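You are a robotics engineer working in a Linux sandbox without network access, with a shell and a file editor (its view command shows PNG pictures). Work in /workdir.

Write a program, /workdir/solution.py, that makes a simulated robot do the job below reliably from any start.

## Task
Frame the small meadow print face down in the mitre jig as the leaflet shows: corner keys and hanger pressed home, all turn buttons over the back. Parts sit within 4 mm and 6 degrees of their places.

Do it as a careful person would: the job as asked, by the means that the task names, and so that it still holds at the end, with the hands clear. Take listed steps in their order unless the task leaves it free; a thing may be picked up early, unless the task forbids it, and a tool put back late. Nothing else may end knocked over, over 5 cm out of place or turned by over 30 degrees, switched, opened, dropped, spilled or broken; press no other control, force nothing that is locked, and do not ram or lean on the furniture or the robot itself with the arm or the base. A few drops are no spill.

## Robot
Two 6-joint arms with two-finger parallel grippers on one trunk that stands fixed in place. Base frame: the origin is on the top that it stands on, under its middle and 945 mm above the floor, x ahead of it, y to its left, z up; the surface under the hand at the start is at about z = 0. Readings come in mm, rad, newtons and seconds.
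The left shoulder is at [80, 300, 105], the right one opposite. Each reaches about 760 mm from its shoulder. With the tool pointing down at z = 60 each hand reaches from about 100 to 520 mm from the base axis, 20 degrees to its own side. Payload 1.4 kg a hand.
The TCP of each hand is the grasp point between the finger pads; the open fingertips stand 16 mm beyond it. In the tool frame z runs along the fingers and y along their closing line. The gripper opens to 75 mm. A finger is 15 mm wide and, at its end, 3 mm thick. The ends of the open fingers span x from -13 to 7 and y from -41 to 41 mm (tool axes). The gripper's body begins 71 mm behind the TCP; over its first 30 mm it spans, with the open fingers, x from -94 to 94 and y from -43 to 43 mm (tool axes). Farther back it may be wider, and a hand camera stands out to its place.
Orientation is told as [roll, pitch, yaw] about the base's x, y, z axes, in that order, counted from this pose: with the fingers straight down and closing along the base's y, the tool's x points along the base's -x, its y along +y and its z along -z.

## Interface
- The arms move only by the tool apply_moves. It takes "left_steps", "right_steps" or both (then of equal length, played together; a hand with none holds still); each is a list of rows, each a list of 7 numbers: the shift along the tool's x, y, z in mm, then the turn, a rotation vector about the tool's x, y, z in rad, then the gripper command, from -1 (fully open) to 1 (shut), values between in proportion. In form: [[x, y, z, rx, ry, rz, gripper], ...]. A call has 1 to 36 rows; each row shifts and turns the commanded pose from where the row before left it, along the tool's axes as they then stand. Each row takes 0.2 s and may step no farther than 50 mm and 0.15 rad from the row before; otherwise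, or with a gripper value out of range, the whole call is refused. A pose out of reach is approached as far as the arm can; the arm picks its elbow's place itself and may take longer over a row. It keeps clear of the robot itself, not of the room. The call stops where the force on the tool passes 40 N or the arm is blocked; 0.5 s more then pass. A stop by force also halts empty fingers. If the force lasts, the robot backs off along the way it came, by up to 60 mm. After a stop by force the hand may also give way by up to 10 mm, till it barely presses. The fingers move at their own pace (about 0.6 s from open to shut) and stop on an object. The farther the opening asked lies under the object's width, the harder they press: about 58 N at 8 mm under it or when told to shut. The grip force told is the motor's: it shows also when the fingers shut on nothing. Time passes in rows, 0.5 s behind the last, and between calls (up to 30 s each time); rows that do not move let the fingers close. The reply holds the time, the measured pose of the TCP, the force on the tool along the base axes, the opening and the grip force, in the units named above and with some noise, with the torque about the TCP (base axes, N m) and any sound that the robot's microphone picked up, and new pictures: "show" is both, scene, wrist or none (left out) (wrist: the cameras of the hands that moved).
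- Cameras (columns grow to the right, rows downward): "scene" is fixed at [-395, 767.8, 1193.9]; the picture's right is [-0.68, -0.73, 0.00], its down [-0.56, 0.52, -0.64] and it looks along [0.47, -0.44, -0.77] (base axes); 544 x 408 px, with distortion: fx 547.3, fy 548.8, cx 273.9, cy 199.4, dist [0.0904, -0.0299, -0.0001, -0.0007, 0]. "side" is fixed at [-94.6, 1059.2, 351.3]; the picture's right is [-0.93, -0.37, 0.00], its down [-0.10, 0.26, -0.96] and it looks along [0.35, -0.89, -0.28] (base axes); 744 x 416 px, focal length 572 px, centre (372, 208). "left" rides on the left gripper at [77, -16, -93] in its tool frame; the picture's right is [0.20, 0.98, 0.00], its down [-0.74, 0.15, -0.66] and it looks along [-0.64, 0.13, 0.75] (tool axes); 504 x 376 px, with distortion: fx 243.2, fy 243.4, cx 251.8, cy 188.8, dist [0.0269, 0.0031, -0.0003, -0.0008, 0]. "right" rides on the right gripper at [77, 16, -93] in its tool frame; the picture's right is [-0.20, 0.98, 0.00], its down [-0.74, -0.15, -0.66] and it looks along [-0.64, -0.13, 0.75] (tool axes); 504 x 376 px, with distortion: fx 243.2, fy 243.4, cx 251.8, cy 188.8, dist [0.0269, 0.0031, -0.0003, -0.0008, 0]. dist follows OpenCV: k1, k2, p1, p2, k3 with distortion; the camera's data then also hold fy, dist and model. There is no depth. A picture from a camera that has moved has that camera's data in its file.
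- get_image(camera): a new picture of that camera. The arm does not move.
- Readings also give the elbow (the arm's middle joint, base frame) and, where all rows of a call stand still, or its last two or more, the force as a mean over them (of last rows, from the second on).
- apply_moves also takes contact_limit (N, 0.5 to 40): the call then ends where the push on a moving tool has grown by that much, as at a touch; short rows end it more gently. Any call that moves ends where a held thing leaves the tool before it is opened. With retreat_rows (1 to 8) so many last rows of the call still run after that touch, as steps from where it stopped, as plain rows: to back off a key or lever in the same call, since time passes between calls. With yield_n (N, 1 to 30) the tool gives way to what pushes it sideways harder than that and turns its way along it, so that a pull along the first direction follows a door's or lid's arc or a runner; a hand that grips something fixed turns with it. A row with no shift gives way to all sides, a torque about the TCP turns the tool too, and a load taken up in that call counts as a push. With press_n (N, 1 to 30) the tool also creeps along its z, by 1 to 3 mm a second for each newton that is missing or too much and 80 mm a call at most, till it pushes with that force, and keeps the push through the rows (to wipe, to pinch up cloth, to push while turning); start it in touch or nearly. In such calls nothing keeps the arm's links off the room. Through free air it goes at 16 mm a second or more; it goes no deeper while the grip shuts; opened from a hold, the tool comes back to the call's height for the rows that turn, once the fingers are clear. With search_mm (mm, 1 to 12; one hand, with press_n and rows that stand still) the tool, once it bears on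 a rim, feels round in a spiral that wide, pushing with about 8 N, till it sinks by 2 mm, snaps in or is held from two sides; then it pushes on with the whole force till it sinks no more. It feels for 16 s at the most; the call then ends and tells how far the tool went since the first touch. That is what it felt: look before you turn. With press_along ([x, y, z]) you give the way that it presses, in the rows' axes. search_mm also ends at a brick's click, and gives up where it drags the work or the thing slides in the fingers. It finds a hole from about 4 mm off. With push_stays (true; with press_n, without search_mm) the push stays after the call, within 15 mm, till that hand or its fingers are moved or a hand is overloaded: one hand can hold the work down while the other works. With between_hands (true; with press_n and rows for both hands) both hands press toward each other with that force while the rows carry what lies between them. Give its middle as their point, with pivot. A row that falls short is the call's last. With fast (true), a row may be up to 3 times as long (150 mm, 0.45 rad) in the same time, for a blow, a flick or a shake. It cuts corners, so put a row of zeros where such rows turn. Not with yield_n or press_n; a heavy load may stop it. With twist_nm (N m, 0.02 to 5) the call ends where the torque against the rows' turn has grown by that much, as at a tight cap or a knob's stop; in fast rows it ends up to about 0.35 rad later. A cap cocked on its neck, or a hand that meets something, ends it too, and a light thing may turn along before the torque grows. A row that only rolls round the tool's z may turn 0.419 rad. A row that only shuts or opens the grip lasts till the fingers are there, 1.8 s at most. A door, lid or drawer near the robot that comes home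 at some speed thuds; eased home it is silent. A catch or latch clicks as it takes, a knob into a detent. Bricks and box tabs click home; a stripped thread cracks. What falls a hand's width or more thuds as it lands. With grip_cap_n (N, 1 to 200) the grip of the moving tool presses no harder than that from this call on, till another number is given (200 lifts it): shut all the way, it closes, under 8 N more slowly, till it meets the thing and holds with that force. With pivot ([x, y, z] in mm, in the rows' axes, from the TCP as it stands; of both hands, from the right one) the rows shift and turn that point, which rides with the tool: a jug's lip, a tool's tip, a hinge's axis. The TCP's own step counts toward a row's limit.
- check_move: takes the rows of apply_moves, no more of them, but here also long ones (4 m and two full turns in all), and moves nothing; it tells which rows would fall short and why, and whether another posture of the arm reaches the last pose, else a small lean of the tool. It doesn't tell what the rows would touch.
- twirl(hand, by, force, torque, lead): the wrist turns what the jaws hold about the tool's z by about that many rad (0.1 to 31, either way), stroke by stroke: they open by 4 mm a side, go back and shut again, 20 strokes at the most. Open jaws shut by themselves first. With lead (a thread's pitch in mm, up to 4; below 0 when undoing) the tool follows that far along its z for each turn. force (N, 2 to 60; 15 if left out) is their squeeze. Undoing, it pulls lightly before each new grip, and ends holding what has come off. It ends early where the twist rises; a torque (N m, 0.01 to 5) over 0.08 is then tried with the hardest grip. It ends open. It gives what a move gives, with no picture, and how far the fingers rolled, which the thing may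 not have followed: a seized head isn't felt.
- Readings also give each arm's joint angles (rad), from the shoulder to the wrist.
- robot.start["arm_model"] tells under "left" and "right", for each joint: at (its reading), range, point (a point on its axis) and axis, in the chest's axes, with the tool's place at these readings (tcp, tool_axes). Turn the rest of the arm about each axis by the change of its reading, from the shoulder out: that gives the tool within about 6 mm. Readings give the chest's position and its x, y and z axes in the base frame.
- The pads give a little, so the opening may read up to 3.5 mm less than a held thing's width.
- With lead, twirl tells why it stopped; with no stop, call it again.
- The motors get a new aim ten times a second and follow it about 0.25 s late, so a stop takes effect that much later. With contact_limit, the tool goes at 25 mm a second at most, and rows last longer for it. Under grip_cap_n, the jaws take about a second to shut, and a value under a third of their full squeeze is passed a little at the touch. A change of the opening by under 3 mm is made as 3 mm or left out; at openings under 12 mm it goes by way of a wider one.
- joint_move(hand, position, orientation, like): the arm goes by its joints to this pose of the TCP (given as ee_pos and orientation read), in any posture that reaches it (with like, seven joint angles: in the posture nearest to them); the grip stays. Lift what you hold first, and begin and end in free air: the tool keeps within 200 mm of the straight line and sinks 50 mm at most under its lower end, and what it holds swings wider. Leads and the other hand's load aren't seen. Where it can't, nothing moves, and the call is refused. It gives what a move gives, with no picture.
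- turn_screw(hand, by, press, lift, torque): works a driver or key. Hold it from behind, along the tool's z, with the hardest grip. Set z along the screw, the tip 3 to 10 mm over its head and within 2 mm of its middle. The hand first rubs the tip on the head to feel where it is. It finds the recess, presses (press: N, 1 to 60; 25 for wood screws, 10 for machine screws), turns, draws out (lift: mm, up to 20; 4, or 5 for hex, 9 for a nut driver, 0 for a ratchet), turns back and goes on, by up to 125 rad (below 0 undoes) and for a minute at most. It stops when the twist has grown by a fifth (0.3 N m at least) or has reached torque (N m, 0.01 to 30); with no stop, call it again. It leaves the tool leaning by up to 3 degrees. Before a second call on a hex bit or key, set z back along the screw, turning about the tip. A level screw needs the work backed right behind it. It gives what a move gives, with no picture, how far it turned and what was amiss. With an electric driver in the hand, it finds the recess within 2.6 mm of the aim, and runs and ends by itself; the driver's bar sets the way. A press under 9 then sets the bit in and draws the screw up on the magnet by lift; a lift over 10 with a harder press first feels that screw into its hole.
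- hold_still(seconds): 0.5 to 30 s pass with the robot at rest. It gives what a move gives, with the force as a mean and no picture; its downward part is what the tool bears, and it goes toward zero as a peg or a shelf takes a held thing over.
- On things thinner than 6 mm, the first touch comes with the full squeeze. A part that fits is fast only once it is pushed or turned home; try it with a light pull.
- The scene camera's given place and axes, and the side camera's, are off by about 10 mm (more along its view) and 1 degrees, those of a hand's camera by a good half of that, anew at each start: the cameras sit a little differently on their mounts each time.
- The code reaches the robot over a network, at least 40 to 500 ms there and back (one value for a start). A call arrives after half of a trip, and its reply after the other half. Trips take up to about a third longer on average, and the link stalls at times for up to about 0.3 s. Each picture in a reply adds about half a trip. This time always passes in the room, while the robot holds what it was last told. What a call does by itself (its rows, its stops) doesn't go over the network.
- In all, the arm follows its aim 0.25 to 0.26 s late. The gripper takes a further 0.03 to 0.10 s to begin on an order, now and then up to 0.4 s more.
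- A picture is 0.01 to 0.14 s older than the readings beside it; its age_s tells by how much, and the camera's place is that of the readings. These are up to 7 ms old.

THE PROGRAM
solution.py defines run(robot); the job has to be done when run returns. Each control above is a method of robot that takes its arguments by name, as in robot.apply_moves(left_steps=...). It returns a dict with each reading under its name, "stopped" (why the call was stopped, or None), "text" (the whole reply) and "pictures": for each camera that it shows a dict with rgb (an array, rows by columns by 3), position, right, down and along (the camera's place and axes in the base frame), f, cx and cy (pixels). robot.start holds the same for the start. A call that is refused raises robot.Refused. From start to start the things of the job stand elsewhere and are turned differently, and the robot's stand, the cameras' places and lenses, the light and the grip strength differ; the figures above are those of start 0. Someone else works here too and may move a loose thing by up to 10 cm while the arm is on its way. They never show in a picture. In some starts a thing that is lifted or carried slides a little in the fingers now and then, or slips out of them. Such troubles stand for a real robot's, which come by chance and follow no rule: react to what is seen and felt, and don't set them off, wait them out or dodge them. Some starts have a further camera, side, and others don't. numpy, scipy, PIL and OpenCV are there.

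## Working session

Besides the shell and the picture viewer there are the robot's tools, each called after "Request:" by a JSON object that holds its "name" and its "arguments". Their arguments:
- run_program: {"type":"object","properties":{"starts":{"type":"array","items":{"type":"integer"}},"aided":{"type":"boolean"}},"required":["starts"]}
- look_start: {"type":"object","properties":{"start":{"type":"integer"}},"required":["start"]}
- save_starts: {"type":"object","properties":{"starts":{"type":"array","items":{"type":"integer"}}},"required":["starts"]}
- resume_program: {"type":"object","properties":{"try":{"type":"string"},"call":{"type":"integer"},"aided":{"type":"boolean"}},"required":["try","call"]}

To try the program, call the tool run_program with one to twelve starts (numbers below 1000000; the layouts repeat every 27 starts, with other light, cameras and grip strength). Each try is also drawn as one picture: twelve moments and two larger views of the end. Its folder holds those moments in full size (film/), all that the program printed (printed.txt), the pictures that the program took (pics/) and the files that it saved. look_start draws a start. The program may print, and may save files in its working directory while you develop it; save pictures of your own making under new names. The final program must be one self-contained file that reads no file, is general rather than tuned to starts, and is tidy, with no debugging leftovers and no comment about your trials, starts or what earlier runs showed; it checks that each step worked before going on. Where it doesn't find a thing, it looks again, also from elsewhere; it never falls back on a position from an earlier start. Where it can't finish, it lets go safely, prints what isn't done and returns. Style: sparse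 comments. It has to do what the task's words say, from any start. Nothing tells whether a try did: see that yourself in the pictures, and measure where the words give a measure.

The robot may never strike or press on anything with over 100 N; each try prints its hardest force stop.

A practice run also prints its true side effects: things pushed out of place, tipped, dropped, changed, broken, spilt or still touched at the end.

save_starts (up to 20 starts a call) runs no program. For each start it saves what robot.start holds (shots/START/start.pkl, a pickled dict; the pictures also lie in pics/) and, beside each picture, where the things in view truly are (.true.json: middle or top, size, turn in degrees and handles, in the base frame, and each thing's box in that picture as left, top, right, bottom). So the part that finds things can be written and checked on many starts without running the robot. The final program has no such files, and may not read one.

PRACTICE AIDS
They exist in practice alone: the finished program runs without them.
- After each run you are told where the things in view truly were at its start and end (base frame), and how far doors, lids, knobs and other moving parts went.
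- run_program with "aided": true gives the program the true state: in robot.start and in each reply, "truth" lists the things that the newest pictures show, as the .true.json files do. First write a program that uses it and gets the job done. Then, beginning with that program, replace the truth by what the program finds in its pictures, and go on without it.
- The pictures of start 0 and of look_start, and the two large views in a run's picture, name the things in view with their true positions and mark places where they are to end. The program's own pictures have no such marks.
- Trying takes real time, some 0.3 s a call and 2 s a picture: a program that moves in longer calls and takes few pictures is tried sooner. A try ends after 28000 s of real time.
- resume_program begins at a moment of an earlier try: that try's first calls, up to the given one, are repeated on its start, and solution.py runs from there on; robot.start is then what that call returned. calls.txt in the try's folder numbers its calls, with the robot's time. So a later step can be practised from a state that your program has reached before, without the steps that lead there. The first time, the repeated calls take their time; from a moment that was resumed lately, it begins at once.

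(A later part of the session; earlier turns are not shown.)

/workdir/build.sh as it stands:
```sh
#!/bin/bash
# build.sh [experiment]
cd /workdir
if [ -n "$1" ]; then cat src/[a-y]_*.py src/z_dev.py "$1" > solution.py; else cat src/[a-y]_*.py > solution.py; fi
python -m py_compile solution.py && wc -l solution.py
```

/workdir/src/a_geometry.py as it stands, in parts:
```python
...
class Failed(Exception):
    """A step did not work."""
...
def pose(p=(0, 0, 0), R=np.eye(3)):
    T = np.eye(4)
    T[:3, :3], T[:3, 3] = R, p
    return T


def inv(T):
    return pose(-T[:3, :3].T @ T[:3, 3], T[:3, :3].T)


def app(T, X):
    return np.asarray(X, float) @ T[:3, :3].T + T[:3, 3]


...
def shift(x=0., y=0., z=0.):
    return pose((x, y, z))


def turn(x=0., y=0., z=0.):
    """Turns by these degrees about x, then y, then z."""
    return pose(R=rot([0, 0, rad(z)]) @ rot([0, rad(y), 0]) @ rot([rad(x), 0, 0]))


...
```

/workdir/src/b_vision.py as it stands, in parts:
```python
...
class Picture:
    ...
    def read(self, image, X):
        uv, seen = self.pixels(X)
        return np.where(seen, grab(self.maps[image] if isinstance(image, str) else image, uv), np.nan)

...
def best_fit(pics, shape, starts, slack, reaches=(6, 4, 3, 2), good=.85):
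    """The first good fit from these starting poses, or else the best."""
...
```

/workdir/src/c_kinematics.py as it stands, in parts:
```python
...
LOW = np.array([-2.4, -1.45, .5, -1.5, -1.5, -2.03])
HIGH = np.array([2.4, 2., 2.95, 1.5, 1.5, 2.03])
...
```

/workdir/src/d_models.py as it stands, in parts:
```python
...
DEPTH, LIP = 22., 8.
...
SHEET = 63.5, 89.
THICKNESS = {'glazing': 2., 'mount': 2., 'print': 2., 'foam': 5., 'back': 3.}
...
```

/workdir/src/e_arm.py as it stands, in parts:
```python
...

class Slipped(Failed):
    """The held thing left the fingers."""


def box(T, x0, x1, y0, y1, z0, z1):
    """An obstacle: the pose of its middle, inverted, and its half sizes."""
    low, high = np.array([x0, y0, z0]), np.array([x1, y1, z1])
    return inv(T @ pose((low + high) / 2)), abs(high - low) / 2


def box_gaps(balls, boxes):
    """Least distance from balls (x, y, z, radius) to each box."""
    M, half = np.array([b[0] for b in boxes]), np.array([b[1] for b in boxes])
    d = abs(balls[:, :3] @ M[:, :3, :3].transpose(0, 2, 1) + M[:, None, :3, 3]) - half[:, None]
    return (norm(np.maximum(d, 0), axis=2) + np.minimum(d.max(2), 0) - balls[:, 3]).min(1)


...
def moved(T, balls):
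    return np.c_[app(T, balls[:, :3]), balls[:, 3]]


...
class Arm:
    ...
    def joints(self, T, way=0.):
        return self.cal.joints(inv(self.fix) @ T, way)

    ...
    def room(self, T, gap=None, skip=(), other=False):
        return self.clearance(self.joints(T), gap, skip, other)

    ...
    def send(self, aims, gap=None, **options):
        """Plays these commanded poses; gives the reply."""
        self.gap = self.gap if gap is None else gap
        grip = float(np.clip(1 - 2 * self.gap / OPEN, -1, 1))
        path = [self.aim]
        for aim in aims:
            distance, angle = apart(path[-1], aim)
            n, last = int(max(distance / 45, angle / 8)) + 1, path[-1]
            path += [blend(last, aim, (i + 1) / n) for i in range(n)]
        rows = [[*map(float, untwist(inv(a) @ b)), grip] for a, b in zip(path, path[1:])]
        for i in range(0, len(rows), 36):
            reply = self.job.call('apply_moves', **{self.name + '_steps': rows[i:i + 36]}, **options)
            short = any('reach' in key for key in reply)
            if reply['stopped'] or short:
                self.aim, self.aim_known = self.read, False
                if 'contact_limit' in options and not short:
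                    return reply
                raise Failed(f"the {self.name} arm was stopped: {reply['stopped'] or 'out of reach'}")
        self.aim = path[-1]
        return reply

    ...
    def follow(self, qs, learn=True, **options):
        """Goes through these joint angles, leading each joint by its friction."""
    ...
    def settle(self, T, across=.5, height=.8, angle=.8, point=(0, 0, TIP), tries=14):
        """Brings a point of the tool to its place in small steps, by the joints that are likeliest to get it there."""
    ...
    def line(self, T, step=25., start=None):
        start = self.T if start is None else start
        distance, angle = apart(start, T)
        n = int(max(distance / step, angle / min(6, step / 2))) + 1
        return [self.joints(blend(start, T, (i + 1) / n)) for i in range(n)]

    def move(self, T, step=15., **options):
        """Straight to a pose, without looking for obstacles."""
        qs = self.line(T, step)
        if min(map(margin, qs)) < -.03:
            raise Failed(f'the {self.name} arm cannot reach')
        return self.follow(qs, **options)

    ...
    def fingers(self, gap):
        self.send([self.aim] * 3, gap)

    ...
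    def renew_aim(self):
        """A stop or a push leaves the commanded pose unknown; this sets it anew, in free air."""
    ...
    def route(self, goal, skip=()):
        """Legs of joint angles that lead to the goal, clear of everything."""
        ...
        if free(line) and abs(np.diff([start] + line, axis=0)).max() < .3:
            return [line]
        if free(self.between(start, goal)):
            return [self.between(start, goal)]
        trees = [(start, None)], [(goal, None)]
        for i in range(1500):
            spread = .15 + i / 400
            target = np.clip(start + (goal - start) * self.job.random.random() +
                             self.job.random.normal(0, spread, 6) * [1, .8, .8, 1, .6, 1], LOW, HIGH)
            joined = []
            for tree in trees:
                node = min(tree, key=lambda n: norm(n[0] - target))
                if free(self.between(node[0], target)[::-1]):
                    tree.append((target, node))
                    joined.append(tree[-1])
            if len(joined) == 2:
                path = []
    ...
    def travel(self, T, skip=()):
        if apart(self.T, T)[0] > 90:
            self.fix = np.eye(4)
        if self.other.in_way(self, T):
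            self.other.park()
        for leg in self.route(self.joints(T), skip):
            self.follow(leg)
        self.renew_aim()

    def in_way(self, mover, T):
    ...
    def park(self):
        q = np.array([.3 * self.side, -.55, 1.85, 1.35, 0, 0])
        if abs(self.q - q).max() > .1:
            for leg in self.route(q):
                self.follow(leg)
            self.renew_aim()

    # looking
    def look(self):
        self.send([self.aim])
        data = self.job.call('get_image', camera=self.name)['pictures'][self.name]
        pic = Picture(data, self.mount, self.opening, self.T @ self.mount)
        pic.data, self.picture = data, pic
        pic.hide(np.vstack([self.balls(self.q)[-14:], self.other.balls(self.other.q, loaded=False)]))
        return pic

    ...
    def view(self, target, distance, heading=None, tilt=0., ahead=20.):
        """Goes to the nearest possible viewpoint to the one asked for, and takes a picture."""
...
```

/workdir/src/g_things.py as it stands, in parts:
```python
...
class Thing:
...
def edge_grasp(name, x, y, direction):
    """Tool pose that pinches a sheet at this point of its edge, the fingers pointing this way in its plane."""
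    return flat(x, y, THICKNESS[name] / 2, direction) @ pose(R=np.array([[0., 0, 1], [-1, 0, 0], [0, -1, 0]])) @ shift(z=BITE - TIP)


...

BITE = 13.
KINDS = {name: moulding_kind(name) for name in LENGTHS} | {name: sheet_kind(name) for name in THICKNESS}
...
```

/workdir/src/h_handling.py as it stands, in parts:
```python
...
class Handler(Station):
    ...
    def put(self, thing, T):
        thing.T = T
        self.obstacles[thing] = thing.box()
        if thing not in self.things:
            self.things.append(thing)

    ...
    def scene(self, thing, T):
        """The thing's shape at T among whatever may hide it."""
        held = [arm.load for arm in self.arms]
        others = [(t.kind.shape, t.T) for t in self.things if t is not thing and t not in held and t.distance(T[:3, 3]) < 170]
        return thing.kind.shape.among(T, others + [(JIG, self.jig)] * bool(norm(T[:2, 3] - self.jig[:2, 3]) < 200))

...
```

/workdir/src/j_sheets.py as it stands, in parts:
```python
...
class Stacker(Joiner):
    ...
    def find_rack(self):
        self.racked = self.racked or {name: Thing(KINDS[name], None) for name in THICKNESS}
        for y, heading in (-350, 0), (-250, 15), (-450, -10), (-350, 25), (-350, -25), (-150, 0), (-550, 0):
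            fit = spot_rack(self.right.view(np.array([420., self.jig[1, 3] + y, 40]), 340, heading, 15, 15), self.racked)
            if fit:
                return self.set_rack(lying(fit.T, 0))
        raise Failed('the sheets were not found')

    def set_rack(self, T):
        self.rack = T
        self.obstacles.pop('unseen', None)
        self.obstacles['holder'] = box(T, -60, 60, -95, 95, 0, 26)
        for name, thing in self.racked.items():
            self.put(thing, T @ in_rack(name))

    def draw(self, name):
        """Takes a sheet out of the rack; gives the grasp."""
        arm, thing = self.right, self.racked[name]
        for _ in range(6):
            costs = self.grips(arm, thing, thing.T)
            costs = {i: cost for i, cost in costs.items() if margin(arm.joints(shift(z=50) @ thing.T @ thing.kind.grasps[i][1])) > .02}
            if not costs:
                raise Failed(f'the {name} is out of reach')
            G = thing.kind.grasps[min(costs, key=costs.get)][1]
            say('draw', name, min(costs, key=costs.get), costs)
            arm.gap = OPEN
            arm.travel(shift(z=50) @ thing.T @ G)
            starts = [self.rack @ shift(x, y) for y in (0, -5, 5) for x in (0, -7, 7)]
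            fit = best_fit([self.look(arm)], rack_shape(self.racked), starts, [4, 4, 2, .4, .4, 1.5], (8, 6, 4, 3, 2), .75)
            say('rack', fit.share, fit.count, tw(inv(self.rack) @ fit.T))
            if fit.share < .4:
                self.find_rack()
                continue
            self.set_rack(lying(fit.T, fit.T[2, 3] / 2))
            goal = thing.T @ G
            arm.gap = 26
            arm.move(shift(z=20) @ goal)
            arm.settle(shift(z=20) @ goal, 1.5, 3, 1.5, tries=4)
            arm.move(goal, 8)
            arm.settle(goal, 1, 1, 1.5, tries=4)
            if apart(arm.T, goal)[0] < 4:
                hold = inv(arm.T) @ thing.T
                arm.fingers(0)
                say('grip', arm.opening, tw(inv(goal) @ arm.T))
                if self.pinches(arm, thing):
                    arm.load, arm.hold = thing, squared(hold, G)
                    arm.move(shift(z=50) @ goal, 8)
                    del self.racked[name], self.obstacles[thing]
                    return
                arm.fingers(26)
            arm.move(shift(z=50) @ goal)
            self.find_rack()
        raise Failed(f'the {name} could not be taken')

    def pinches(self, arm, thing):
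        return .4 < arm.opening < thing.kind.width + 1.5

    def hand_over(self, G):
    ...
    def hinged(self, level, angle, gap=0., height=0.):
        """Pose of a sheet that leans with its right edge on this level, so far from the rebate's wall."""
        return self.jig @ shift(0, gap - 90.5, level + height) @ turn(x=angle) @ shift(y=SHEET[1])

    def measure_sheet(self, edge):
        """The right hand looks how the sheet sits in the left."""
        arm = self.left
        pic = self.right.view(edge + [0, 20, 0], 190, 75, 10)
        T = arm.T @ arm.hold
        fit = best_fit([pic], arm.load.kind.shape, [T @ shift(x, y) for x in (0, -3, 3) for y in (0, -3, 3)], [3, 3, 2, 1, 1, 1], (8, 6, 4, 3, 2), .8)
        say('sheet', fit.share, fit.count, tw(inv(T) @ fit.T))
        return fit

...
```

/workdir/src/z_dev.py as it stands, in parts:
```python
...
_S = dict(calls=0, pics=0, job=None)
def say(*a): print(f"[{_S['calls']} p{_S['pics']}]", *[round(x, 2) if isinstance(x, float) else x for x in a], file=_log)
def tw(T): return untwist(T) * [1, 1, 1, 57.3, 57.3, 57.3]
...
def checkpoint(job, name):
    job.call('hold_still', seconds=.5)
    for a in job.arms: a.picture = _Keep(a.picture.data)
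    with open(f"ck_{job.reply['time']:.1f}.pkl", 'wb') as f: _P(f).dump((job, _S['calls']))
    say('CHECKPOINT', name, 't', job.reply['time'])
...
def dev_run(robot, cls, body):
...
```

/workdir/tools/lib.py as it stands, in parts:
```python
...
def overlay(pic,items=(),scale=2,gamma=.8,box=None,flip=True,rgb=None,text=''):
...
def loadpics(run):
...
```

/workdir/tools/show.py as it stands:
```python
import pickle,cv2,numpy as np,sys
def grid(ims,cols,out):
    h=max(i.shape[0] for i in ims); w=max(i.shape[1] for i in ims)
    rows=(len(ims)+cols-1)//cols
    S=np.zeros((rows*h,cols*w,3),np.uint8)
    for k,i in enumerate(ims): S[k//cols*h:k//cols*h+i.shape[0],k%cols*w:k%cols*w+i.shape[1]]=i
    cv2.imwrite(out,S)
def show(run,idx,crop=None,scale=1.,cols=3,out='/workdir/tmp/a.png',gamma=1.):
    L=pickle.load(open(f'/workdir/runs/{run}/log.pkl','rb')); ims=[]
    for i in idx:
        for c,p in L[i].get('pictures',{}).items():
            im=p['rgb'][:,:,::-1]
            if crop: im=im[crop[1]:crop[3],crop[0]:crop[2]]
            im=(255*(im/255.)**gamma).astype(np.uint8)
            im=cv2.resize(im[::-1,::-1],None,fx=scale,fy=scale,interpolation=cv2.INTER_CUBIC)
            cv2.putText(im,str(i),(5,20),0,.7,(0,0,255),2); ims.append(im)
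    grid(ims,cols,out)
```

View /workdir/tmp/a.png

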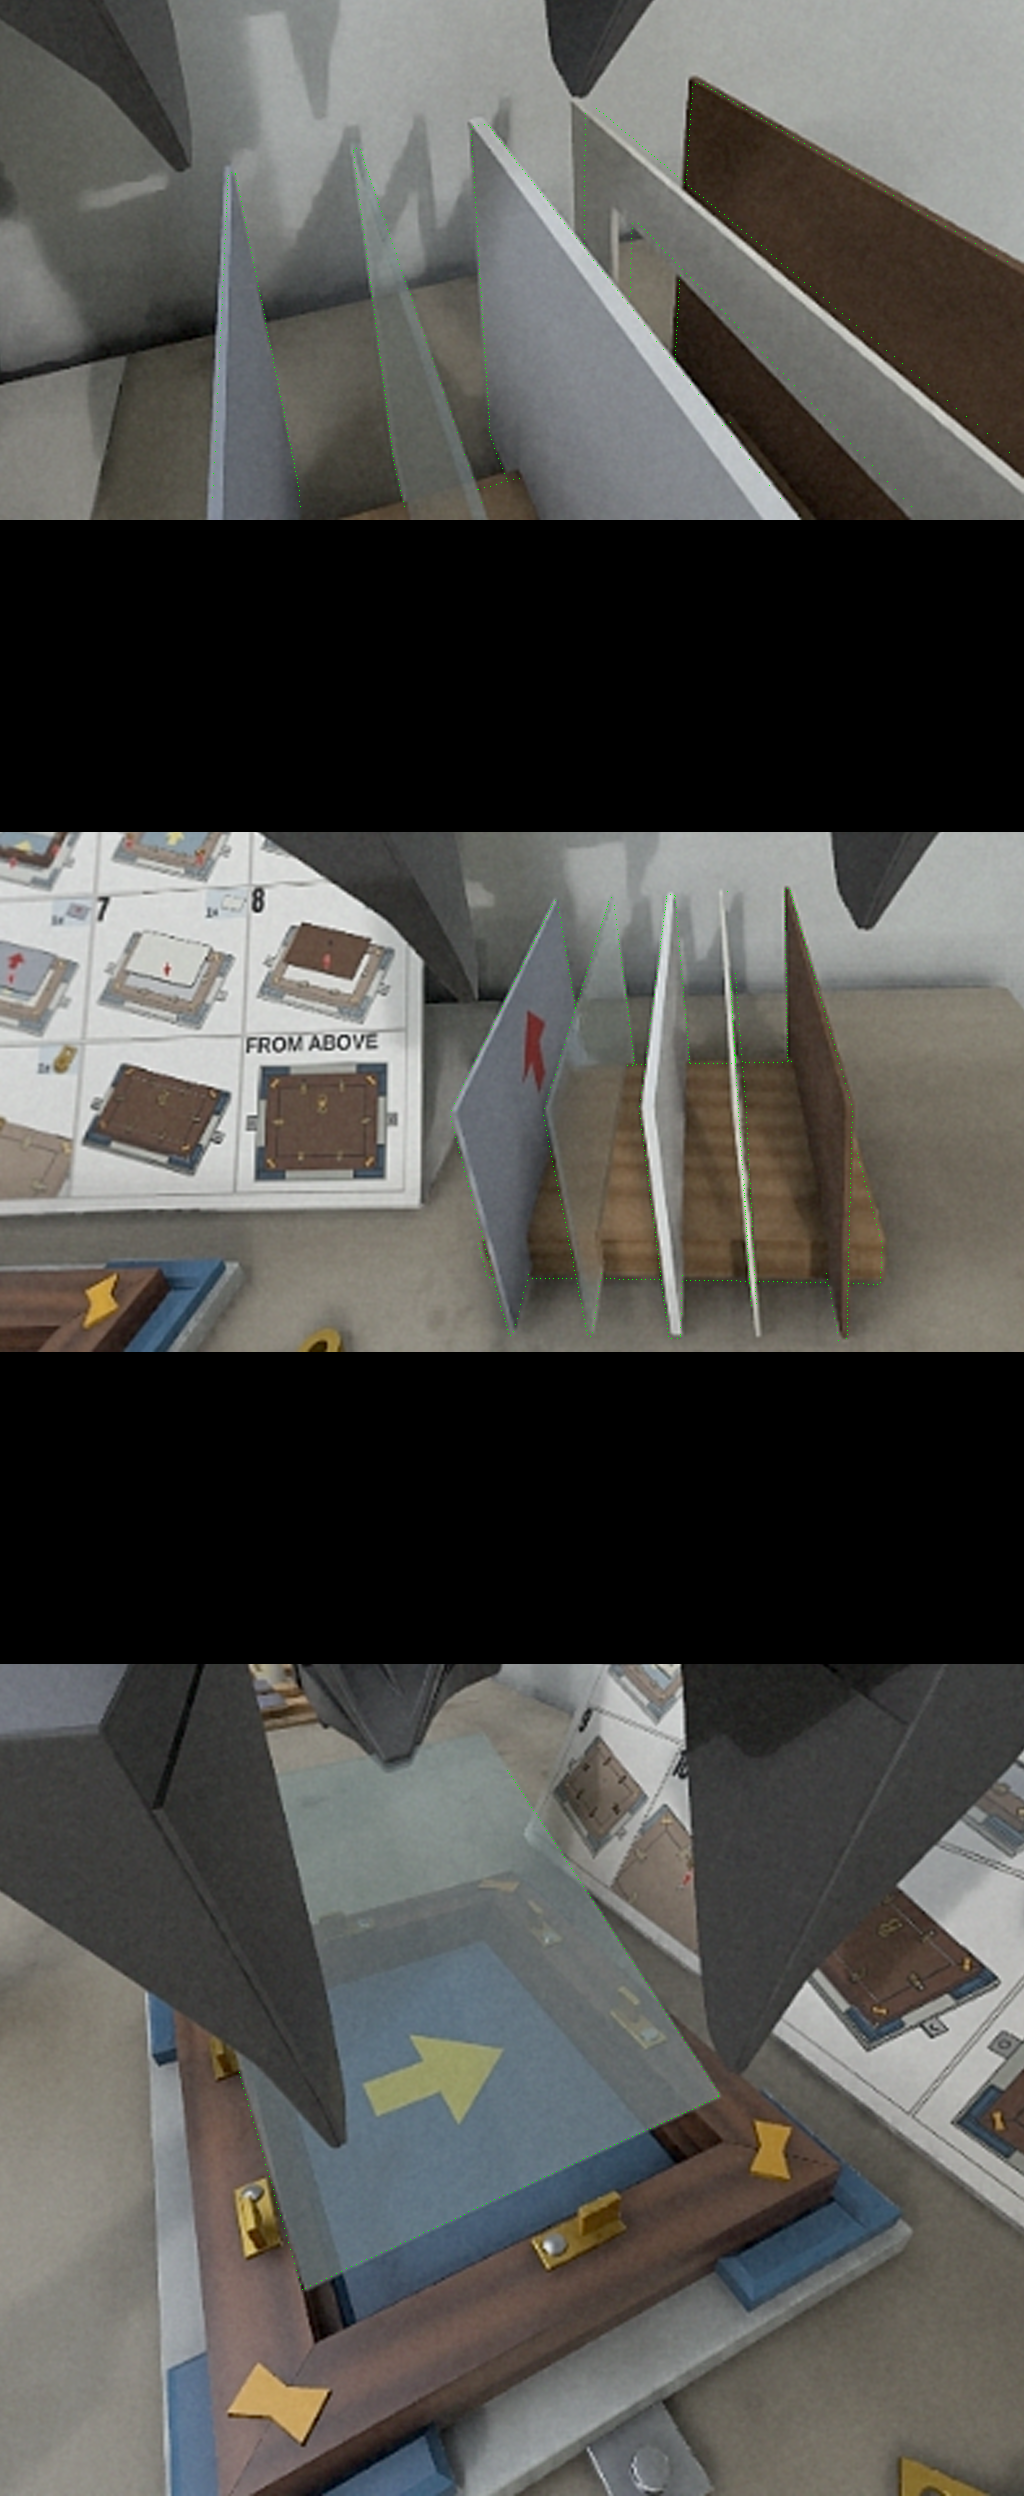

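```bash
cd /workdir; python - <<'E'
import re
s=open('src/j_sheets.py').read()
a=s.index("            starts = [self.rack @ shift(x, y) for y in (0, -5, 5)"); b=s.index("            goal = thing.T @ G\n            arm.gap = 26")
s=s[:a]+'''            starts = [thing.T @ shift(0, y, z) for y in (0, -6, 6) for z in (0, -4, 4)]
            fit = best_fit([self.look(arm)], self.scene(thing, thing.T), starts, [1.5, 4, 2, .5, 1, .4], (8, 6, 4, 3, 2), .75)
            say('racked', fit.share, fit.count, tw(inv(thing.T) @ fit.T))
            if fit.share > .55:
                self.put(thing, fit.T)
            elif attempt % 2 == 0:
                self.find_rack()
                continue
'''+s[b:]
s=s.replace("        for _ in range(6):\n            costs = self.grips","        for attempt in range(6):\n            costs = self.grips")
a=s.index("    def measure_sheet")
s=s[:a]+'''    def measure_sheet(self, pic):
        """Learns from the right hand's picture how the sheet sits in the left hand; tells whether it was seen."""
        arm = self.left
        T = arm.T @ arm.hold
        starts = [T @ shift(x, y) for x in (0, -4, 4) for y in (0, -4, 4)]
        fit = best_fit([pic], self.scene(arm.load, T), starts, [3, 3, 2, 1, 1, 1], (8, 6, 4, 3, 2), .8)
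        say('sheet', fit.share, fit.count, tw(inv(T) @ fit.T))
        if fit.share > .5:
            arm.hold = inv(arm.T) @ fit.T
        return fit.share > .5

    def lay_sheet(self, name, level):
        G = edge_grasp(name, 24, SHEET[1], -82)
        self.draw(name)
        self.hand_over(G)
        checkpoint(self, 'handed ' + name)
        self.lay_in(name, level)

    def lay_in(self, name, level):
        arm, thing = self.left, self.left.load
        edge = np.array([0, -SHEET[1], 0])
        arm.travel(self.hinged(DEPTH, 22, 8, 24) @ inv(arm.hold))
        self.measure_sheet(self.right.view(app(self.jig, (0, -62, 40)), 190, 75, 10))
        for _ in range(2):
            tool = self.hinged(DEPTH, 20, 8, 5) @ inv(arm.hold)
            arm.move(tool, 8)
            ok = arm.settle(tool, .5, 2, .5, point=app(arm.hold, edge))
            say('settled', ok, app(inv(self.jig) @ arm.T @ arm.hold, [(-63.5, -89, 0), (63.5, -89, 0)]).ravel())
            self.measure_sheet(self.look(self.right))
        for gap, height in (8, -3), (-2, -2):
            arm.move(self.hinged(level, 20, gap, height) @ inv(arm.hold), 4)
            say('edge', app(inv(self.jig) @ arm.T @ arm.hold, [(-63.5, -89, 0), (63.5, -89, 0)]).ravel(), arm.force)
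            self.measure_sheet(self.look(self.right))
            say('edge', app(inv(self.jig) @ arm.T @ arm.hold, [(-63.5, -89, 0), (63.5, -89, 0)]).ravel(), arm.force)
        self.slide_off(level)
        self.put(thing, self.jig @ shift(z=level))
        thing.placed = True

    def slide_off(self, level):
        """Opens, lowers the sheet's free edge on the steepening lower finger and draws that finger away."""
        arm, gap = self.left, 30.
        G, thickness = inv(arm.hold), arm.load.kind.width
        arm.fingers(gap)
        arm.load = None
        self.look(self.right)
        rest = shift(0, SHEET[1], thickness / 2 - gap / 2)
        first = inv(self.jig) @ self.hinged(level, 20, 0) @ rest
        poses = []
        for t in np.linspace(0, 1, 13)[1:]:
            z = first[2, 3] + t * (DEPTH + 17 - first[2, 3])
            y = np.sqrt((2 * SHEET[1]) ** 2 - (z - level) ** 2) - 90.5
            poses.append(self.jig @ shift(0, y, z) @ turn(x=20 + 30 * t) @ inv(rest) @ G)
        arm.follow([arm.joints(T) for T in poses])
        say('ramp', tw(inv(poses[-1]) @ arm.T), app(inv(self.jig) @ arm.T, [(0, 15, 16), (0, -15, 16)]).ravel())
        self.look(self.right)
        arm.move(shift(y=24) @ poses[-1], 5)
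        self.look(self.right)
        arm.move(shift(0, 50, 50) @ poses[-1])
        self.look(self.right)
'''
open('src/j_sheets.py','w').write(s)
s=open('src/g_things.py').read()
s=s.replace("BITE = 13.","BITE = 17.")
open('src/g_things.py','w').write(s)
E
cat > dev/x5.py <<'E'
def body(job):
    _S['most'] = 70
    job.__class__ = Stacker
    if 'sheets' in job.obstacles:
        del job.obstacles['sheets']; job.racked = {name: Thing(KINDS[name], None) for name in THICKNESS}; job.set_rack(job.rack)
    level = LIP
    for name, t in THICKNESS.items():
        if name in job.racked: job.lay_sheet(name, level)
        elif job.left.load and job.left.load.kind.name == name: job.lay_in(name, level)
        level += t
        if name == 'mount': break
def run(robot): dev_run(robot, Stacker, body)
E
./build.sh dev/x5.py
```

```text
1741 solution.py
```

Request:
{"name": "resume_program", "arguments": {"try": "017_start10", "call": 395, "aided": true}}

```text
start 10: the program ran to its end; ended at 635 s after 13 calls; force stops 0; side effects: kf glazing is still touched; picture: runs/019_start10/film.png
truly, at the start (base frame, mm): long walnut moulding middle [299.0, 358.0, 11.0], turned 2.0 degrees; short walnut moulding middle [367.0, 502.0, 11.0], turned 1.0 degrees; long walnut moulding middle [466.0, 614.0, 11.0], turned -147.0 degrees; short walnut moulding middle [386.0, 427.0, 11.0], turned 1.0 degrees; acrylic glazing middle [468.0, -203.0, 70.0], turned 0.0 degrees; window mount middle [468.0, -273.0, 70.0], turned 1.0 degrees; small meadow print middle [468.0, -167.0, 70.0], turned 0.0 degrees; foam filler sheet middle [468.0, -240.0, 70.0], turned 0.0 degrees; hardboard back middle [469.0, -314.0, 70.0], turned 1.0 degrees; dovetail key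 middle [132.0, 68.0, 8.0], turned -35.0 degrees; dovetail key middle [381.0, -386.0, 8.0], turned -65.0 degrees; dovetail key middle [226.0, -284.0, 8.0], turned -92.0 degrees; second turn button middle [348.0, 362.0, 26.0], turned to 0.0 degrees (shut 0.0, open 110.0); slotted sheet holder middle [468.0, -240.0, 13.0], turned -89.0 degrees; sixth turn button middle [396.0, 430.0, 26.0], turned to 0.0 degrees (shut 0.0, open 110.0); first turn button middle [270.0, 359.0, 26.0], turned to 0.0 degrees (shut 0.0, open 110.0)
truly, at the end (base frame, mm): long walnut moulding middle [374.0, 114.0, 23.0], turned 90.0 degrees; short walnut moulding middle [300.0, 214.0, 23.0], turned 180.0 degrees; long walnut moulding middle [226.0, 115.0, 23.0], turned -90.0 degrees; short walnut moulding middle [300.0, 15.0, 23.0], turned 0.0 degrees; acrylic glazing middle [258.0, -222.0, 576.0], turned -22.0 degrees; window mount middle [468.0, -273.0, 70.0], turned 1.0 degrees; small meadow print middle [468.0, -166.0, 70.0], turned 0.0 degrees; foam filler sheet middle [468.0, -240.0, 70.0], turned 0.0 degrees; hardboard back middle [469.0, -314.0, 70.0], turned 1.0 degrees; dovetail key middle [374.0, 14.0, 28.0], turned 89.0 degrees; dovetail key middle [225.0, 15.0, 28.0], turned 0.0 degrees; dovetail key middle [225.0, 215.0, 28.0], turned -89.0 degrees; dovetail key middle [374.0, 215.0, 28.0], turned 180.0 degrees; press-on hanger middle [363.0, -74.0, 5.0], turned 38.0 degrees; third turn button middle [290.0, 212.0, 38.0], turned to 0.0 degrees (shut 0.0, open 110.0); fourth turn button middle [228.0, 144.0, 38.0], turned to 0.0 degrees (shut 0.0, open 110.0)
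truly, parts that move: second turn button turns from 0 (shut) to 110 (open) degrees: 0 at the start, 0 to 0 on the way, 0 at the end; sixth turn button turns from 0 (shut) to 110 (open) degrees: 0 at the start, 0 to 0 on the way, 0 at the end; first turn button turns from 0 (shut) to 110 (open) degrees: 0 at the start, 0 to 0 on the way, 0 at the end; fifth turn button turns from 0 (shut) to 110 (open) degrees: 0 at the start, 0 to 0 on the way, 0 at the end; third turn button turns from 0 (shut) to 110 (open) degrees: 0 at the start, 0 to 0 on the way, 0 at the end; fourth turn button turns from 0 (shut) to 110 (open) degrees: 0 at the start, 0 to 0 on the way, 0 at the end
<run_path>.Failed: the right arm was stopped: out of reach
```

```bash
cd /workdir; cat runs/019_start10/log.txt | cut -c1-600; cat src/c_kinematics.py | head -70
```

```text
[396 p0] restored /workdir/runs/017_start10/ck_612.8.pkl
[396 p0] draw glazing 8 {3: 4.0, 4: 4.533333333333333, 8: 3.25, 9: 3.783333333333333, 12: np.float64(3.3279836261299014), 13: 3.575, 14: 4.108333333333333}
[400 p1] racked 0.91 105 [ 1.72 -5.79 -0.27 -0.29  0.22  0.12]
[407 p1] grip 1.0 [-0.72 -0.32 -0.5  -0.02 -0.28  0.25]
[408 p1] handover 31.84 [313.44  98.79 245.5 ]
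[409 p1] ODD apply_moves {} {'right hand out of reach, approached as far as the arm can': "row 19 (row 19: the arm can't take that pose from this posture; short by 5.0 mm and 0.017 rad)"}
[409 p1] Traceback (most recent call last):
  File "solution.py", line 1726, in dev_run
    try: body(job)
         ~~~~^^^^^
  File "solution.py", line 1737, in body
    if name in job.racked: job.lay_sheet(name, level)
                           ~~~~~~~~~~~~~^^^^^^^^^^^^^
  File "solution.py", line 1629, in lay_sheet
    self.hand_over(G)
    ~~~~~~~~~~~~~~^^^
  File "solution.py", line 1596, in hand_over
    giver.travel(S @ inv(giver.hold))
    ~~~~~~~~~~~~^^^^^^^^^^^^^^^^^^^^^
  File "solution.py", line 859, in travel
    self.follow(leg)
    ~~~~~~~~~~~^^^^^
  File "solution.py", line 711, in follow
    reply = self.send(aims + aims[-1:], **options)
  File "solution.py", line 693, in send
    raise Failed(f"the {self.name} arm was stopped: {reply['stopped'] or 'out of reach'}")
<run_path>.Failed: the right arm was stopped: out of reach

[409 p1] END real 17.93 cpu 2.34
# ---------------------------------------------------------------- kinematics

UPPER, FORE, BEND = 264., np.hypot(245, 60), np.arctan2(60, 245)
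WRIST_TO_TCP = np.array([44., 0., 166.3])
LOW = np.array([-2.4, -1.45, .5, -1.5, -1.5, -2.03])
HIGH = np.array([2.4, 2., 2.95, 1.5, 1.5, 2.03])


def joints_for(side, T):
    """Joint angles of an ideal arm at a tool pose; None beyond its reach."""
    R = T[:3, :3]
    w = T[:3, 3] - R @ WRIST_TO_TCP - [60, 300 * side, 105]
    azimuth = np.arctan2(w[1], w[0])
    R = rot([0, 0, -azimuth]) @ R
    swing, pitch = np.arcsin(np.clip(R[1, 2], -1, 1)), np.arctan2(R[0, 2], -R[2, 2])
    M = (rot([0, -pitch, 0]) @ rot([swing, 0, 0]) @ DOWN).T @ R
    r, h = np.hypot(w[0], w[1]) - 20 - 74 * np.sin(pitch), w[2] + 74 * np.cos(pitch)
    c = (UPPER ** 2 + r * r + h * h - FORE ** 2) / (2 * UPPER * np.hypot(r, h))
    if abs(c) > 1:
        return None
    shoulder = np.arctan2(r, h) - np.arccos(c)
    elbow = np.arctan2(r - UPPER * np.sin(shoulder), h - UPPER * np.cos(shoulder)) + BEND - shoulder
    return np.array([azimuth, shoulder, elbow, np.pi - pitch - shoulder - elbow, swing, np.arctan2(M[1, 0], M[0, 0])])


def chain(side, q):
    """Tool pose of an ideal arm, and a point on and the direction of each joint's axis."""
    Z = rot([0, 0, q[0]])
    foot, f = np.array([60., 300 * side, 105]), q[1] + q[2] - BEND
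    shoulder = foot + Z[:, 0] * 20
    elbow = shoulder + UPPER * (Z[:, 0] * np.sin(q[1]) + UP * np.cos(q[1]))
    wrist = elbow + FORE * (Z[:, 0] * np.sin(f) + UP * np.cos(f))
    B = Z @ rot([0, q[1] + q[2] + q[3] - np.pi, 0])
    centre = wrist - 74 * B[:, 2]
    R = B @ rot([q[4], 0, 0]) @ DOWN @ rot([0, 0, q[5]])
    return (pose(centre + R @ WRIST_TO_TCP, R), np.array([foot, shoulder, elbow, wrist, centre, centre]),
            np.array([UP, Z[:, 1], Z[:, 1], Z[:, 1], B[:, 0], R[:, 2]]))


def gravity(side, q):
    T, P, A = chain(side, q)
    places = np.array([P[0], (P[1] + P[2]) / 2, (P[2] + P[3]) / 2, P[3] + .74 * (P[4] - P[3]) + 30 * A[4], P[4],
                       app(T, (-35, 0, -90))])
    weights = np.triu(np.tile([0, .0144, .0096, .0046, .0039, .0059], (6, 1)))
    lever = weights @ places - weights.sum(1)[:, None] * P
    return lever[:, 0] * A[:, 1] - lever[:, 1] * A[:, 0]


def margin(q):
    return -1. if q is None else min((q - LOW).min(), (HIGH - q).min())


class Calibration:
    """How the true tool pose follows from the motors: offsets, sag, play, and the arm's and tool's seats."""
    MEAN = np.r_[np.zeros(6), rad([0, .035, .02, .4, .55, 0]), rad([-.14, -.04, -.02, -.03, -.05, -.05]), np.zeros(6),
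                 0, 0, .7, 0, 0, 0]
    SPREAD = np.r_[[.05] * 6, rad([.01, .03, .04, .25, .25, .2]), [rad(.03)] * 6,
                   1.5, 1.5, 1.5, .01, .01, 1e-5, .4, .25, .4, .002, .003, .002]

    def __init__(self, side, x=np.zeros(30)):
        self.side, self.x = side, x
        v = self.MEAN + x * self.SPREAD
        self.offset, self.sag, self.play = v[:6], v[6:12], v[12:18]
        self.base, self.tool = pose(R=rot(v[21:24])), twist(v[24:])
        home = downward((400, 300 * side, 125))
        self.base[:3, 3] = home[:3, 3] + v[18:21] - self.pose(joints_for(side, home))[:3, 3]

    def pose(self, q, way=0., load=None):
        load = gravity(self.side, q) if load is None else load
        return self.base @ chain(self.side, q + self.offset + self.sag * load + self.play * way)[0] @ self.tool
```

```bash
cd /workdir; python - <<'E'
s=open('src/e_arm.py').read()
s=s.replace('''class Slipped(Failed):
    """The held thing left the fingers."""
''','''class Slipped(Failed):
    """The held thing left the fingers."""


class Short(Failed):
    """An arm fell short of a pose."""
''')
s=s.replace('''                if 'contact_limit' in options and not short:
                    return reply
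                raise Failed(f"the {self.name} arm was stopped: {reply['stopped'] or 'out of reach'}")
''','''                raise Short(f"the {self.name} arm was stopped: {reply['stopped'] or 'out of reach'}")
''')
s=s.replace("* [1, .8, .8, 1, .6, 1], LOW, HIGH)","* [1, .8, .8, 1, .6, 1], LOW + .12, HIGH - .12)")
s=s.replace('''        for leg in self.route(self.joints(T), skip):
            self.follow(leg)
        self.renew_aim()
''','''        self.go(self.joints(T), skip)

    def go(self, q, skip=()):
        for last in False, False, True:
            try:
                self.renew_aim()
                for leg in self.route(q, skip):
                    self.follow(leg)
                return
            except Short:
                if last:
                    raise
''')
s=s.replace('''            for leg in self.route(q):
                self.follow(leg)
            self.renew_aim()
''','''            self.go(q)
''')
open('src/e_arm.py','w').write(s)
s=open('src/j_sheets.py').read()
s=s.replace('''                    arm.move(shift(z=50) @ goal, 8)
                    del self.racked[name], self.obstacles[thing]
                    return
''','''                    del self.racked[name], self.obstacles[thing]
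                    arm.move(shift(z=35) @ goal, 8)
                    arm.move(self.clear_of_rack(thing) @ inv(arm.hold), 15)
                    return
''')
s=s.replace('''    def pinches(self''','''    def clear_of_rack(self, thing):
        """The nearest pose in a drawn sheet's own plane at which it is clear of the others."""
        arm, rack = self.right, [box(self.rack, -89, 89, -95, 95, 0, 133)]
        middle = self.rack @ pose(app(inv(self.rack), thing.T[:3, 3]))
        for back, up, pitch in sorted(itertools.product(range(0, 241, 40), (50, 100, 155, 185), (0, 12, 24, 36)), key=sum):
            T = middle @ shift(-back, 0, up) @ turn(y=-pitch) @ inv(middle) @ thing.T
            if box_gaps(moved(T, thing.kind.balls), rack).min() > 12 and \\
                    min(map(margin, arm.line(T @ inv(arm.hold)))) > .02 and arm.room(T @ inv(arm.hold)) > 12:
                return T
        return shift(z=15) @ arm.T @ arm.hold

    def pinches(self''')
open('src/j_sheets.py','w').write(s)
E
grep -n "renew_aim\|aim_known" src/*.py; ./build.sh dev/x5.py
```

```text
src/e_arm.py:55:        self.aim, self.aim_known = self.read, False
src/e_arm.py:122:                self.aim, self.aim_known = self.read, False
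src/e_arm.py:219:    def renew_aim(self):
src/e_arm.py:221:        if not self.aim_known:
src/e_arm.py:226:            self.aim, self.aim_known = aim, True
src/e_arm.py:293:                self.renew_aim()
1762 solution.py
```

Request:
{"name": "resume_program", "arguments": {"try": "017_start10", "call": 395, "aided": true}}

```text
start 10: the program ran to its end; ended at 797 s after 136 calls; force stops 0; side effects: none; picture: runs/020_start10/film.png
truly, at the start (base frame, mm): long walnut moulding middle [299.0, 358.0, 11.0], turned 2.0 degrees; short walnut moulding middle [367.0, 502.0, 11.0], turned 1.0 degrees; long walnut moulding middle [466.0, 614.0, 11.0], turned -147.0 degrees; short walnut moulding middle [386.0, 427.0, 11.0], turned 1.0 degrees; acrylic glazing middle [468.0, -203.0, 70.0], turned 0.0 degrees; window mount middle [468.0, -273.0, 70.0], turned 1.0 degrees; small meadow print middle [468.0, -167.0, 70.0], turned 0.0 degrees; foam filler sheet middle [468.0, -240.0, 70.0], turned 0.0 degrees; hardboard back middle [469.0, -314.0, 70.0], turned 1.0 degrees; dovetail key middle [132.0, 68.0, 8.0], turned -35.0 degrees; dovetail key middle [381.0, -386.0, 8.0], turned -65.0 degrees; dovetail key middle [226.0, -284.0, 8.0], turned -92.0 degrees; second turn button middle [348.0, 362.0, 26.0], turned to 0.0 degrees (shut 0.0, open 110.0); slotted sheet holder middle [468.0, -240.0, 13.0], turned -89.0 degrees; sixth turn button middle [396.0, 430.0, 26.0], turned to 0.0 degrees (shut 0.0, open 110.0); first turn button middle [270.0, 359.0, 26.0], turned to 0.0 degrees (shut 0.0, open 110.0)
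truly, at the end (base frame, mm): long walnut moulding middle [374.0, 115.0, 23.0], turned 90.0 degrees; short walnut moulding middle [300.0, 215.0, 23.0], turned -180.0 degrees; long walnut moulding middle [226.0, 115.0, 23.0], turned -90.0 degrees; short walnut moulding middle [300.0, 15.0, 23.0], turned 0.0 degrees; acrylic glazing middle [299.0, 113.0, 21.0], turned -90.0 degrees; window mount middle [301.0, 113.0, 23.0], turned -90.0 degrees; small meadow print middle [468.0, -166.0, 70.0], turned 0.0 degrees; foam filler sheet middle [468.0, -240.0, 70.0], turned 0.0 degrees; hardboard back middle [469.0, -314.0, 70.0], turned 1.0 degrees; dovetail key middle [375.0, 15.0, 28.0], turned 89.0 degrees; dovetail key middle [225.0, 15.0, 28.0], turned 0.0 degrees; dovetail key middle [225.0, 215.0, 28.0], turned -89.0 degrees; dovetail key middle [374.0, 215.0, 28.0], turned 180.0 degrees; press-on hanger middle [363.0, -74.0, 5.0], turned 38.0 degrees; sixth turn button middle [310.0, 17.0, 38.0], turned to 0.0 degrees (shut 0.0, open 110.0); third turn button middle [289.0, 213.0, 38.0], turned to 0.0 degrees (shut 0.0, open 110.0)
truly, parts that move: second turn button turns from 0 (shut) to 110 (open) degrees: 0 at the start, 0 to 0 on the way, 0 at the end; sixth turn button turns from 0 (shut) to 110 (open) degrees: 0 at the start, 0 to 0 on the way, 0 at the end; first turn button turns from 0 (shut) to 110 (open) degrees: 0 at the start, 0 to 0 on the way, 0 at the end; fifth turn button turns from 0 (shut) to 110 (open) degrees: 0 at the start, 0 to 0 on the way, 0 at the end; third turn button turns from 0 (shut) to 110 (open) degrees: 0 at the start, 0 to 0 on the way, 0 at the end
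```

```bash
cd /workdir; cat runs/020_start10/log.txt | cut -c1-200; cat > tmp/v.py <<'E'
exec(open('tools/lib.py').read())
P=loadpics('020_start10'); print(list(P.keys()))
grid([overlay(P[i],scale=1.3,text=i,box=[60,0,440,376]) for i in (4,5,6,7,8,9,10,16,20)],3,'tmp/a.png')
E
rm -f tmp/a.png; python tmp/v.py
```

```text
[396 p0] restored /workdir/runs/017_start10/ck_612.8.pkl
[396 p0] draw glazing 8 {3: 4.0, 4: 4.533333333333333, 8: 3.25, 9: 3.783333333333333, 12: np.float64(3.3279836261299014), 13: 3.575, 14: 4.108333333333333}
[400 p1] racked 0.91 105 [ 1.67 -5.65 -0.02 -0.28  0.25  0.11]
[408 p1] grip 1.0 [-0.    0.91  0.58 -0.33  0.11  0.02]
[410 p1] handover 31.84 [313.44  98.79 245.5 ]
[414 p1] taken 1.0 1.0 [-0.61 -0.79  2.3  -0.12  0.24  0.25] [-1.7 -0.1  1.8] [2.3 1.1 1.7]
[417 p1] CHECKPOINT handed glazing t 647.4
[423 p2] anchor 0.86 124 [ 0.41 -0.31 -0.11 -0.05 -0.02 -0.03]
[423 p2] sheet 0.9 104 [-1.8   9.11 -2.92  0.5   0.76 -0.14]
[438 p2] settled False [-63.91 -82.75  25.63  63.09 -83.19  26.77]
[440 p3] anchor 0.89 121 [ 0.05  0.17  0.02 -0.04 -0.04 -0.01]
[440 p3] sheet 0.84 122 [-0.24 -0.29  0.2   0.05 -0.07 -0.08]
[442 p3] settled True [-63.96 -82.61  27.46  63.04 -82.41  26.62]
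[444 p4] anchor 0.89 119 [ 0.16  0.04 -0.04 -0.03 -0.02 -0.02]
[444 p4] sheet 0.8 117 [-0.03  0.01 -0.85 -0.59 -0.5  -0.16]
[445 p4] edge [-64.25 -84.75  15.27  62.69 -83.58  11.65] [0.2 1.2 2.8]
[447 p5] anchor 0.93 112 [ 0.08  0.1  -0.   -0.01 -0.01 -0.03]
[447 p5] sheet 0.92 143 [-3.03 -0.72  4.69 -0.56 -0.74 -0.37]
[447 p5] edge [-67.71 -86.62  19.64  59.27 -86.74  17.32] [0.5 1.1 2.8]
[448 p5] edge [-62.61 -92.39  18.77  64.36 -90.56  16.81] [1.8 8.8 1.8]
[450 p6] anchor 0.93 112 [-0.07 -0.18 -0.14 -0.02 -0.02 -0.03]
[450 p6] sheet 0.9 94 [-1.94 -0.24  0.8   0.34 -0.17 -0.72]
[450 p6] edge [-65.47 -91.91  18.85  61.52 -91.71  16.99] [1.8 8.  1. ]
[453 p7] anchor 0.93 112 [ 0.06  0.01 -0.01 -0.02 -0.02 -0.02]
[454 p7] ramp [-1.01 -0.25 -0.45  0.51 -0.52  0.58] [33.93 70.81 19.77 33.96 47.89 39.12]
[456 p8] anchor 0.9 109 [ 0.06 -0.    0.07 -0.01 -0.   -0.  ]
[459 p9] anchor 0.92 111 [ 0.05  0.06 -0.   -0.01 -0.01 -0.02]
[462 p10] anchor 0.94 114 [ 0.06  0.01  0.02 -0.01 -0.01  0.  ]
[462 p10] draw mount 12 {3: 4.0, 4: 4.533333333333333, 8: 3.25, 9: 3.783333333333333, 12: np.float64(3.197053864610656), 13: 3.575, 14: 4.108333333333333}
[466 p11] racked 0.93 198 [ 0.34 -1.85 -1.71 -0.05  2.11 -0.01]
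[472 p11] grip 1.0 [-0.14 -0.71 -0.05  0.12 -0.22  0.43]
[474 p11] handover 31.84 [374.76  99.62 208.85]
[483 p11] taken 1.0 1.0 [ 0.15 -0.57  0.23  0.13  0.07 -0.02] [-0.9  0.4  0.7] [ 0.7 -0.5  1.3]
[486 p11] CHECKPOINT handed mount t 743.9
[492 p12] anchor 0.96 110 [ 0.47 -0.76 -0.19 -0.04 -0.06 -0.05]
[492 p12] sheet 1.0 201 [-2.74  0.34  0.23 -0.08 -0.2  -0.03]
[507 p12] settled False [-63.77 -82.78  28.47  63.23 -82.74  28.28]
[509 p13] anchor 0.9 107 [ 0.17  0.27 -0.07 -0.04 -0.05  0.01]
[509 p13] sheet 0.94 220 [ 0.13  0.02  0.28  0.28 -0.09  0.  ]
[512 p13] settled True [-63.54 -82.21  25.25  63.46 -82.44  25.21]
[514 p14] anchor 0.92 110 [ 0.12 -0.23 -0.07 -0.04 -0.04 -0.04]
[514 p14] sheet 0.96 235 [-0.04 -0.22  0.41  0.07  0.12  0.08]
[515 p14] edge [-62.38 -82.7    8.59  64.62 -82.68   8.76] [-0.5 -1.3  1.7]
[517 p15] anchor 0.94 113 [ 0.13 -0.   -0.08 -0.02 -0.01 -0.02]
[517 p15] sheet 0.95 232 [-0.53  0.04  0.68 -0.27  0.06 -0.1 ]
[517 p15] edge [-63.11 -83.01   9.72  63.89 -83.12   9.68] [ 0.6 -0.6  2. ]
[518 p15] edge [-62.07 -90.83   9.98  64.93 -90.26  10.27] [ 2.2  5.  -0.2]
[520 p16] anchor 0.96 116 [-0.04 -0.09  0.02 -0.03 -0.01 -0.03]
[520 p16] sheet 0.95 197 [-0.29  0.1   0.06  0.14  0.52 -0.07]
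[520 p16] edge [-62.47 -90.91  10.43  64.53 -90.09   9.58] [2.4 5.3 0.8]
[523 p17] anchor 0.93 114 [-0.01  0.07  0.05 -0.02 -0.02 -0.01]
[524 p17] ramp [ 1.6   0.56 -0.41  0.29 -0.11  0.01] [29.14 75.58 24.36 28.9  52.74 43.81]
[526 p18] anchor 0.92 114 [ 0.07 -0.06 -0.08 -0.    0.   -0.01]
[529 p19] anchor 0.91 113 [-0.05 -0.07  0.   -0.01 -0.   -0.01]
[532 p20] anchor 0.94 116 [ 0.08  0.06  0.03 -0.02 -0.   -0.01]
[532 p20] END real 259.99 cpu 7.55
[1, 2, 3, 4, 5, 6, 7, 8, 9, 10, 11, 12, 13, 14, 15, 16, 17, 18, 19, 20]
```

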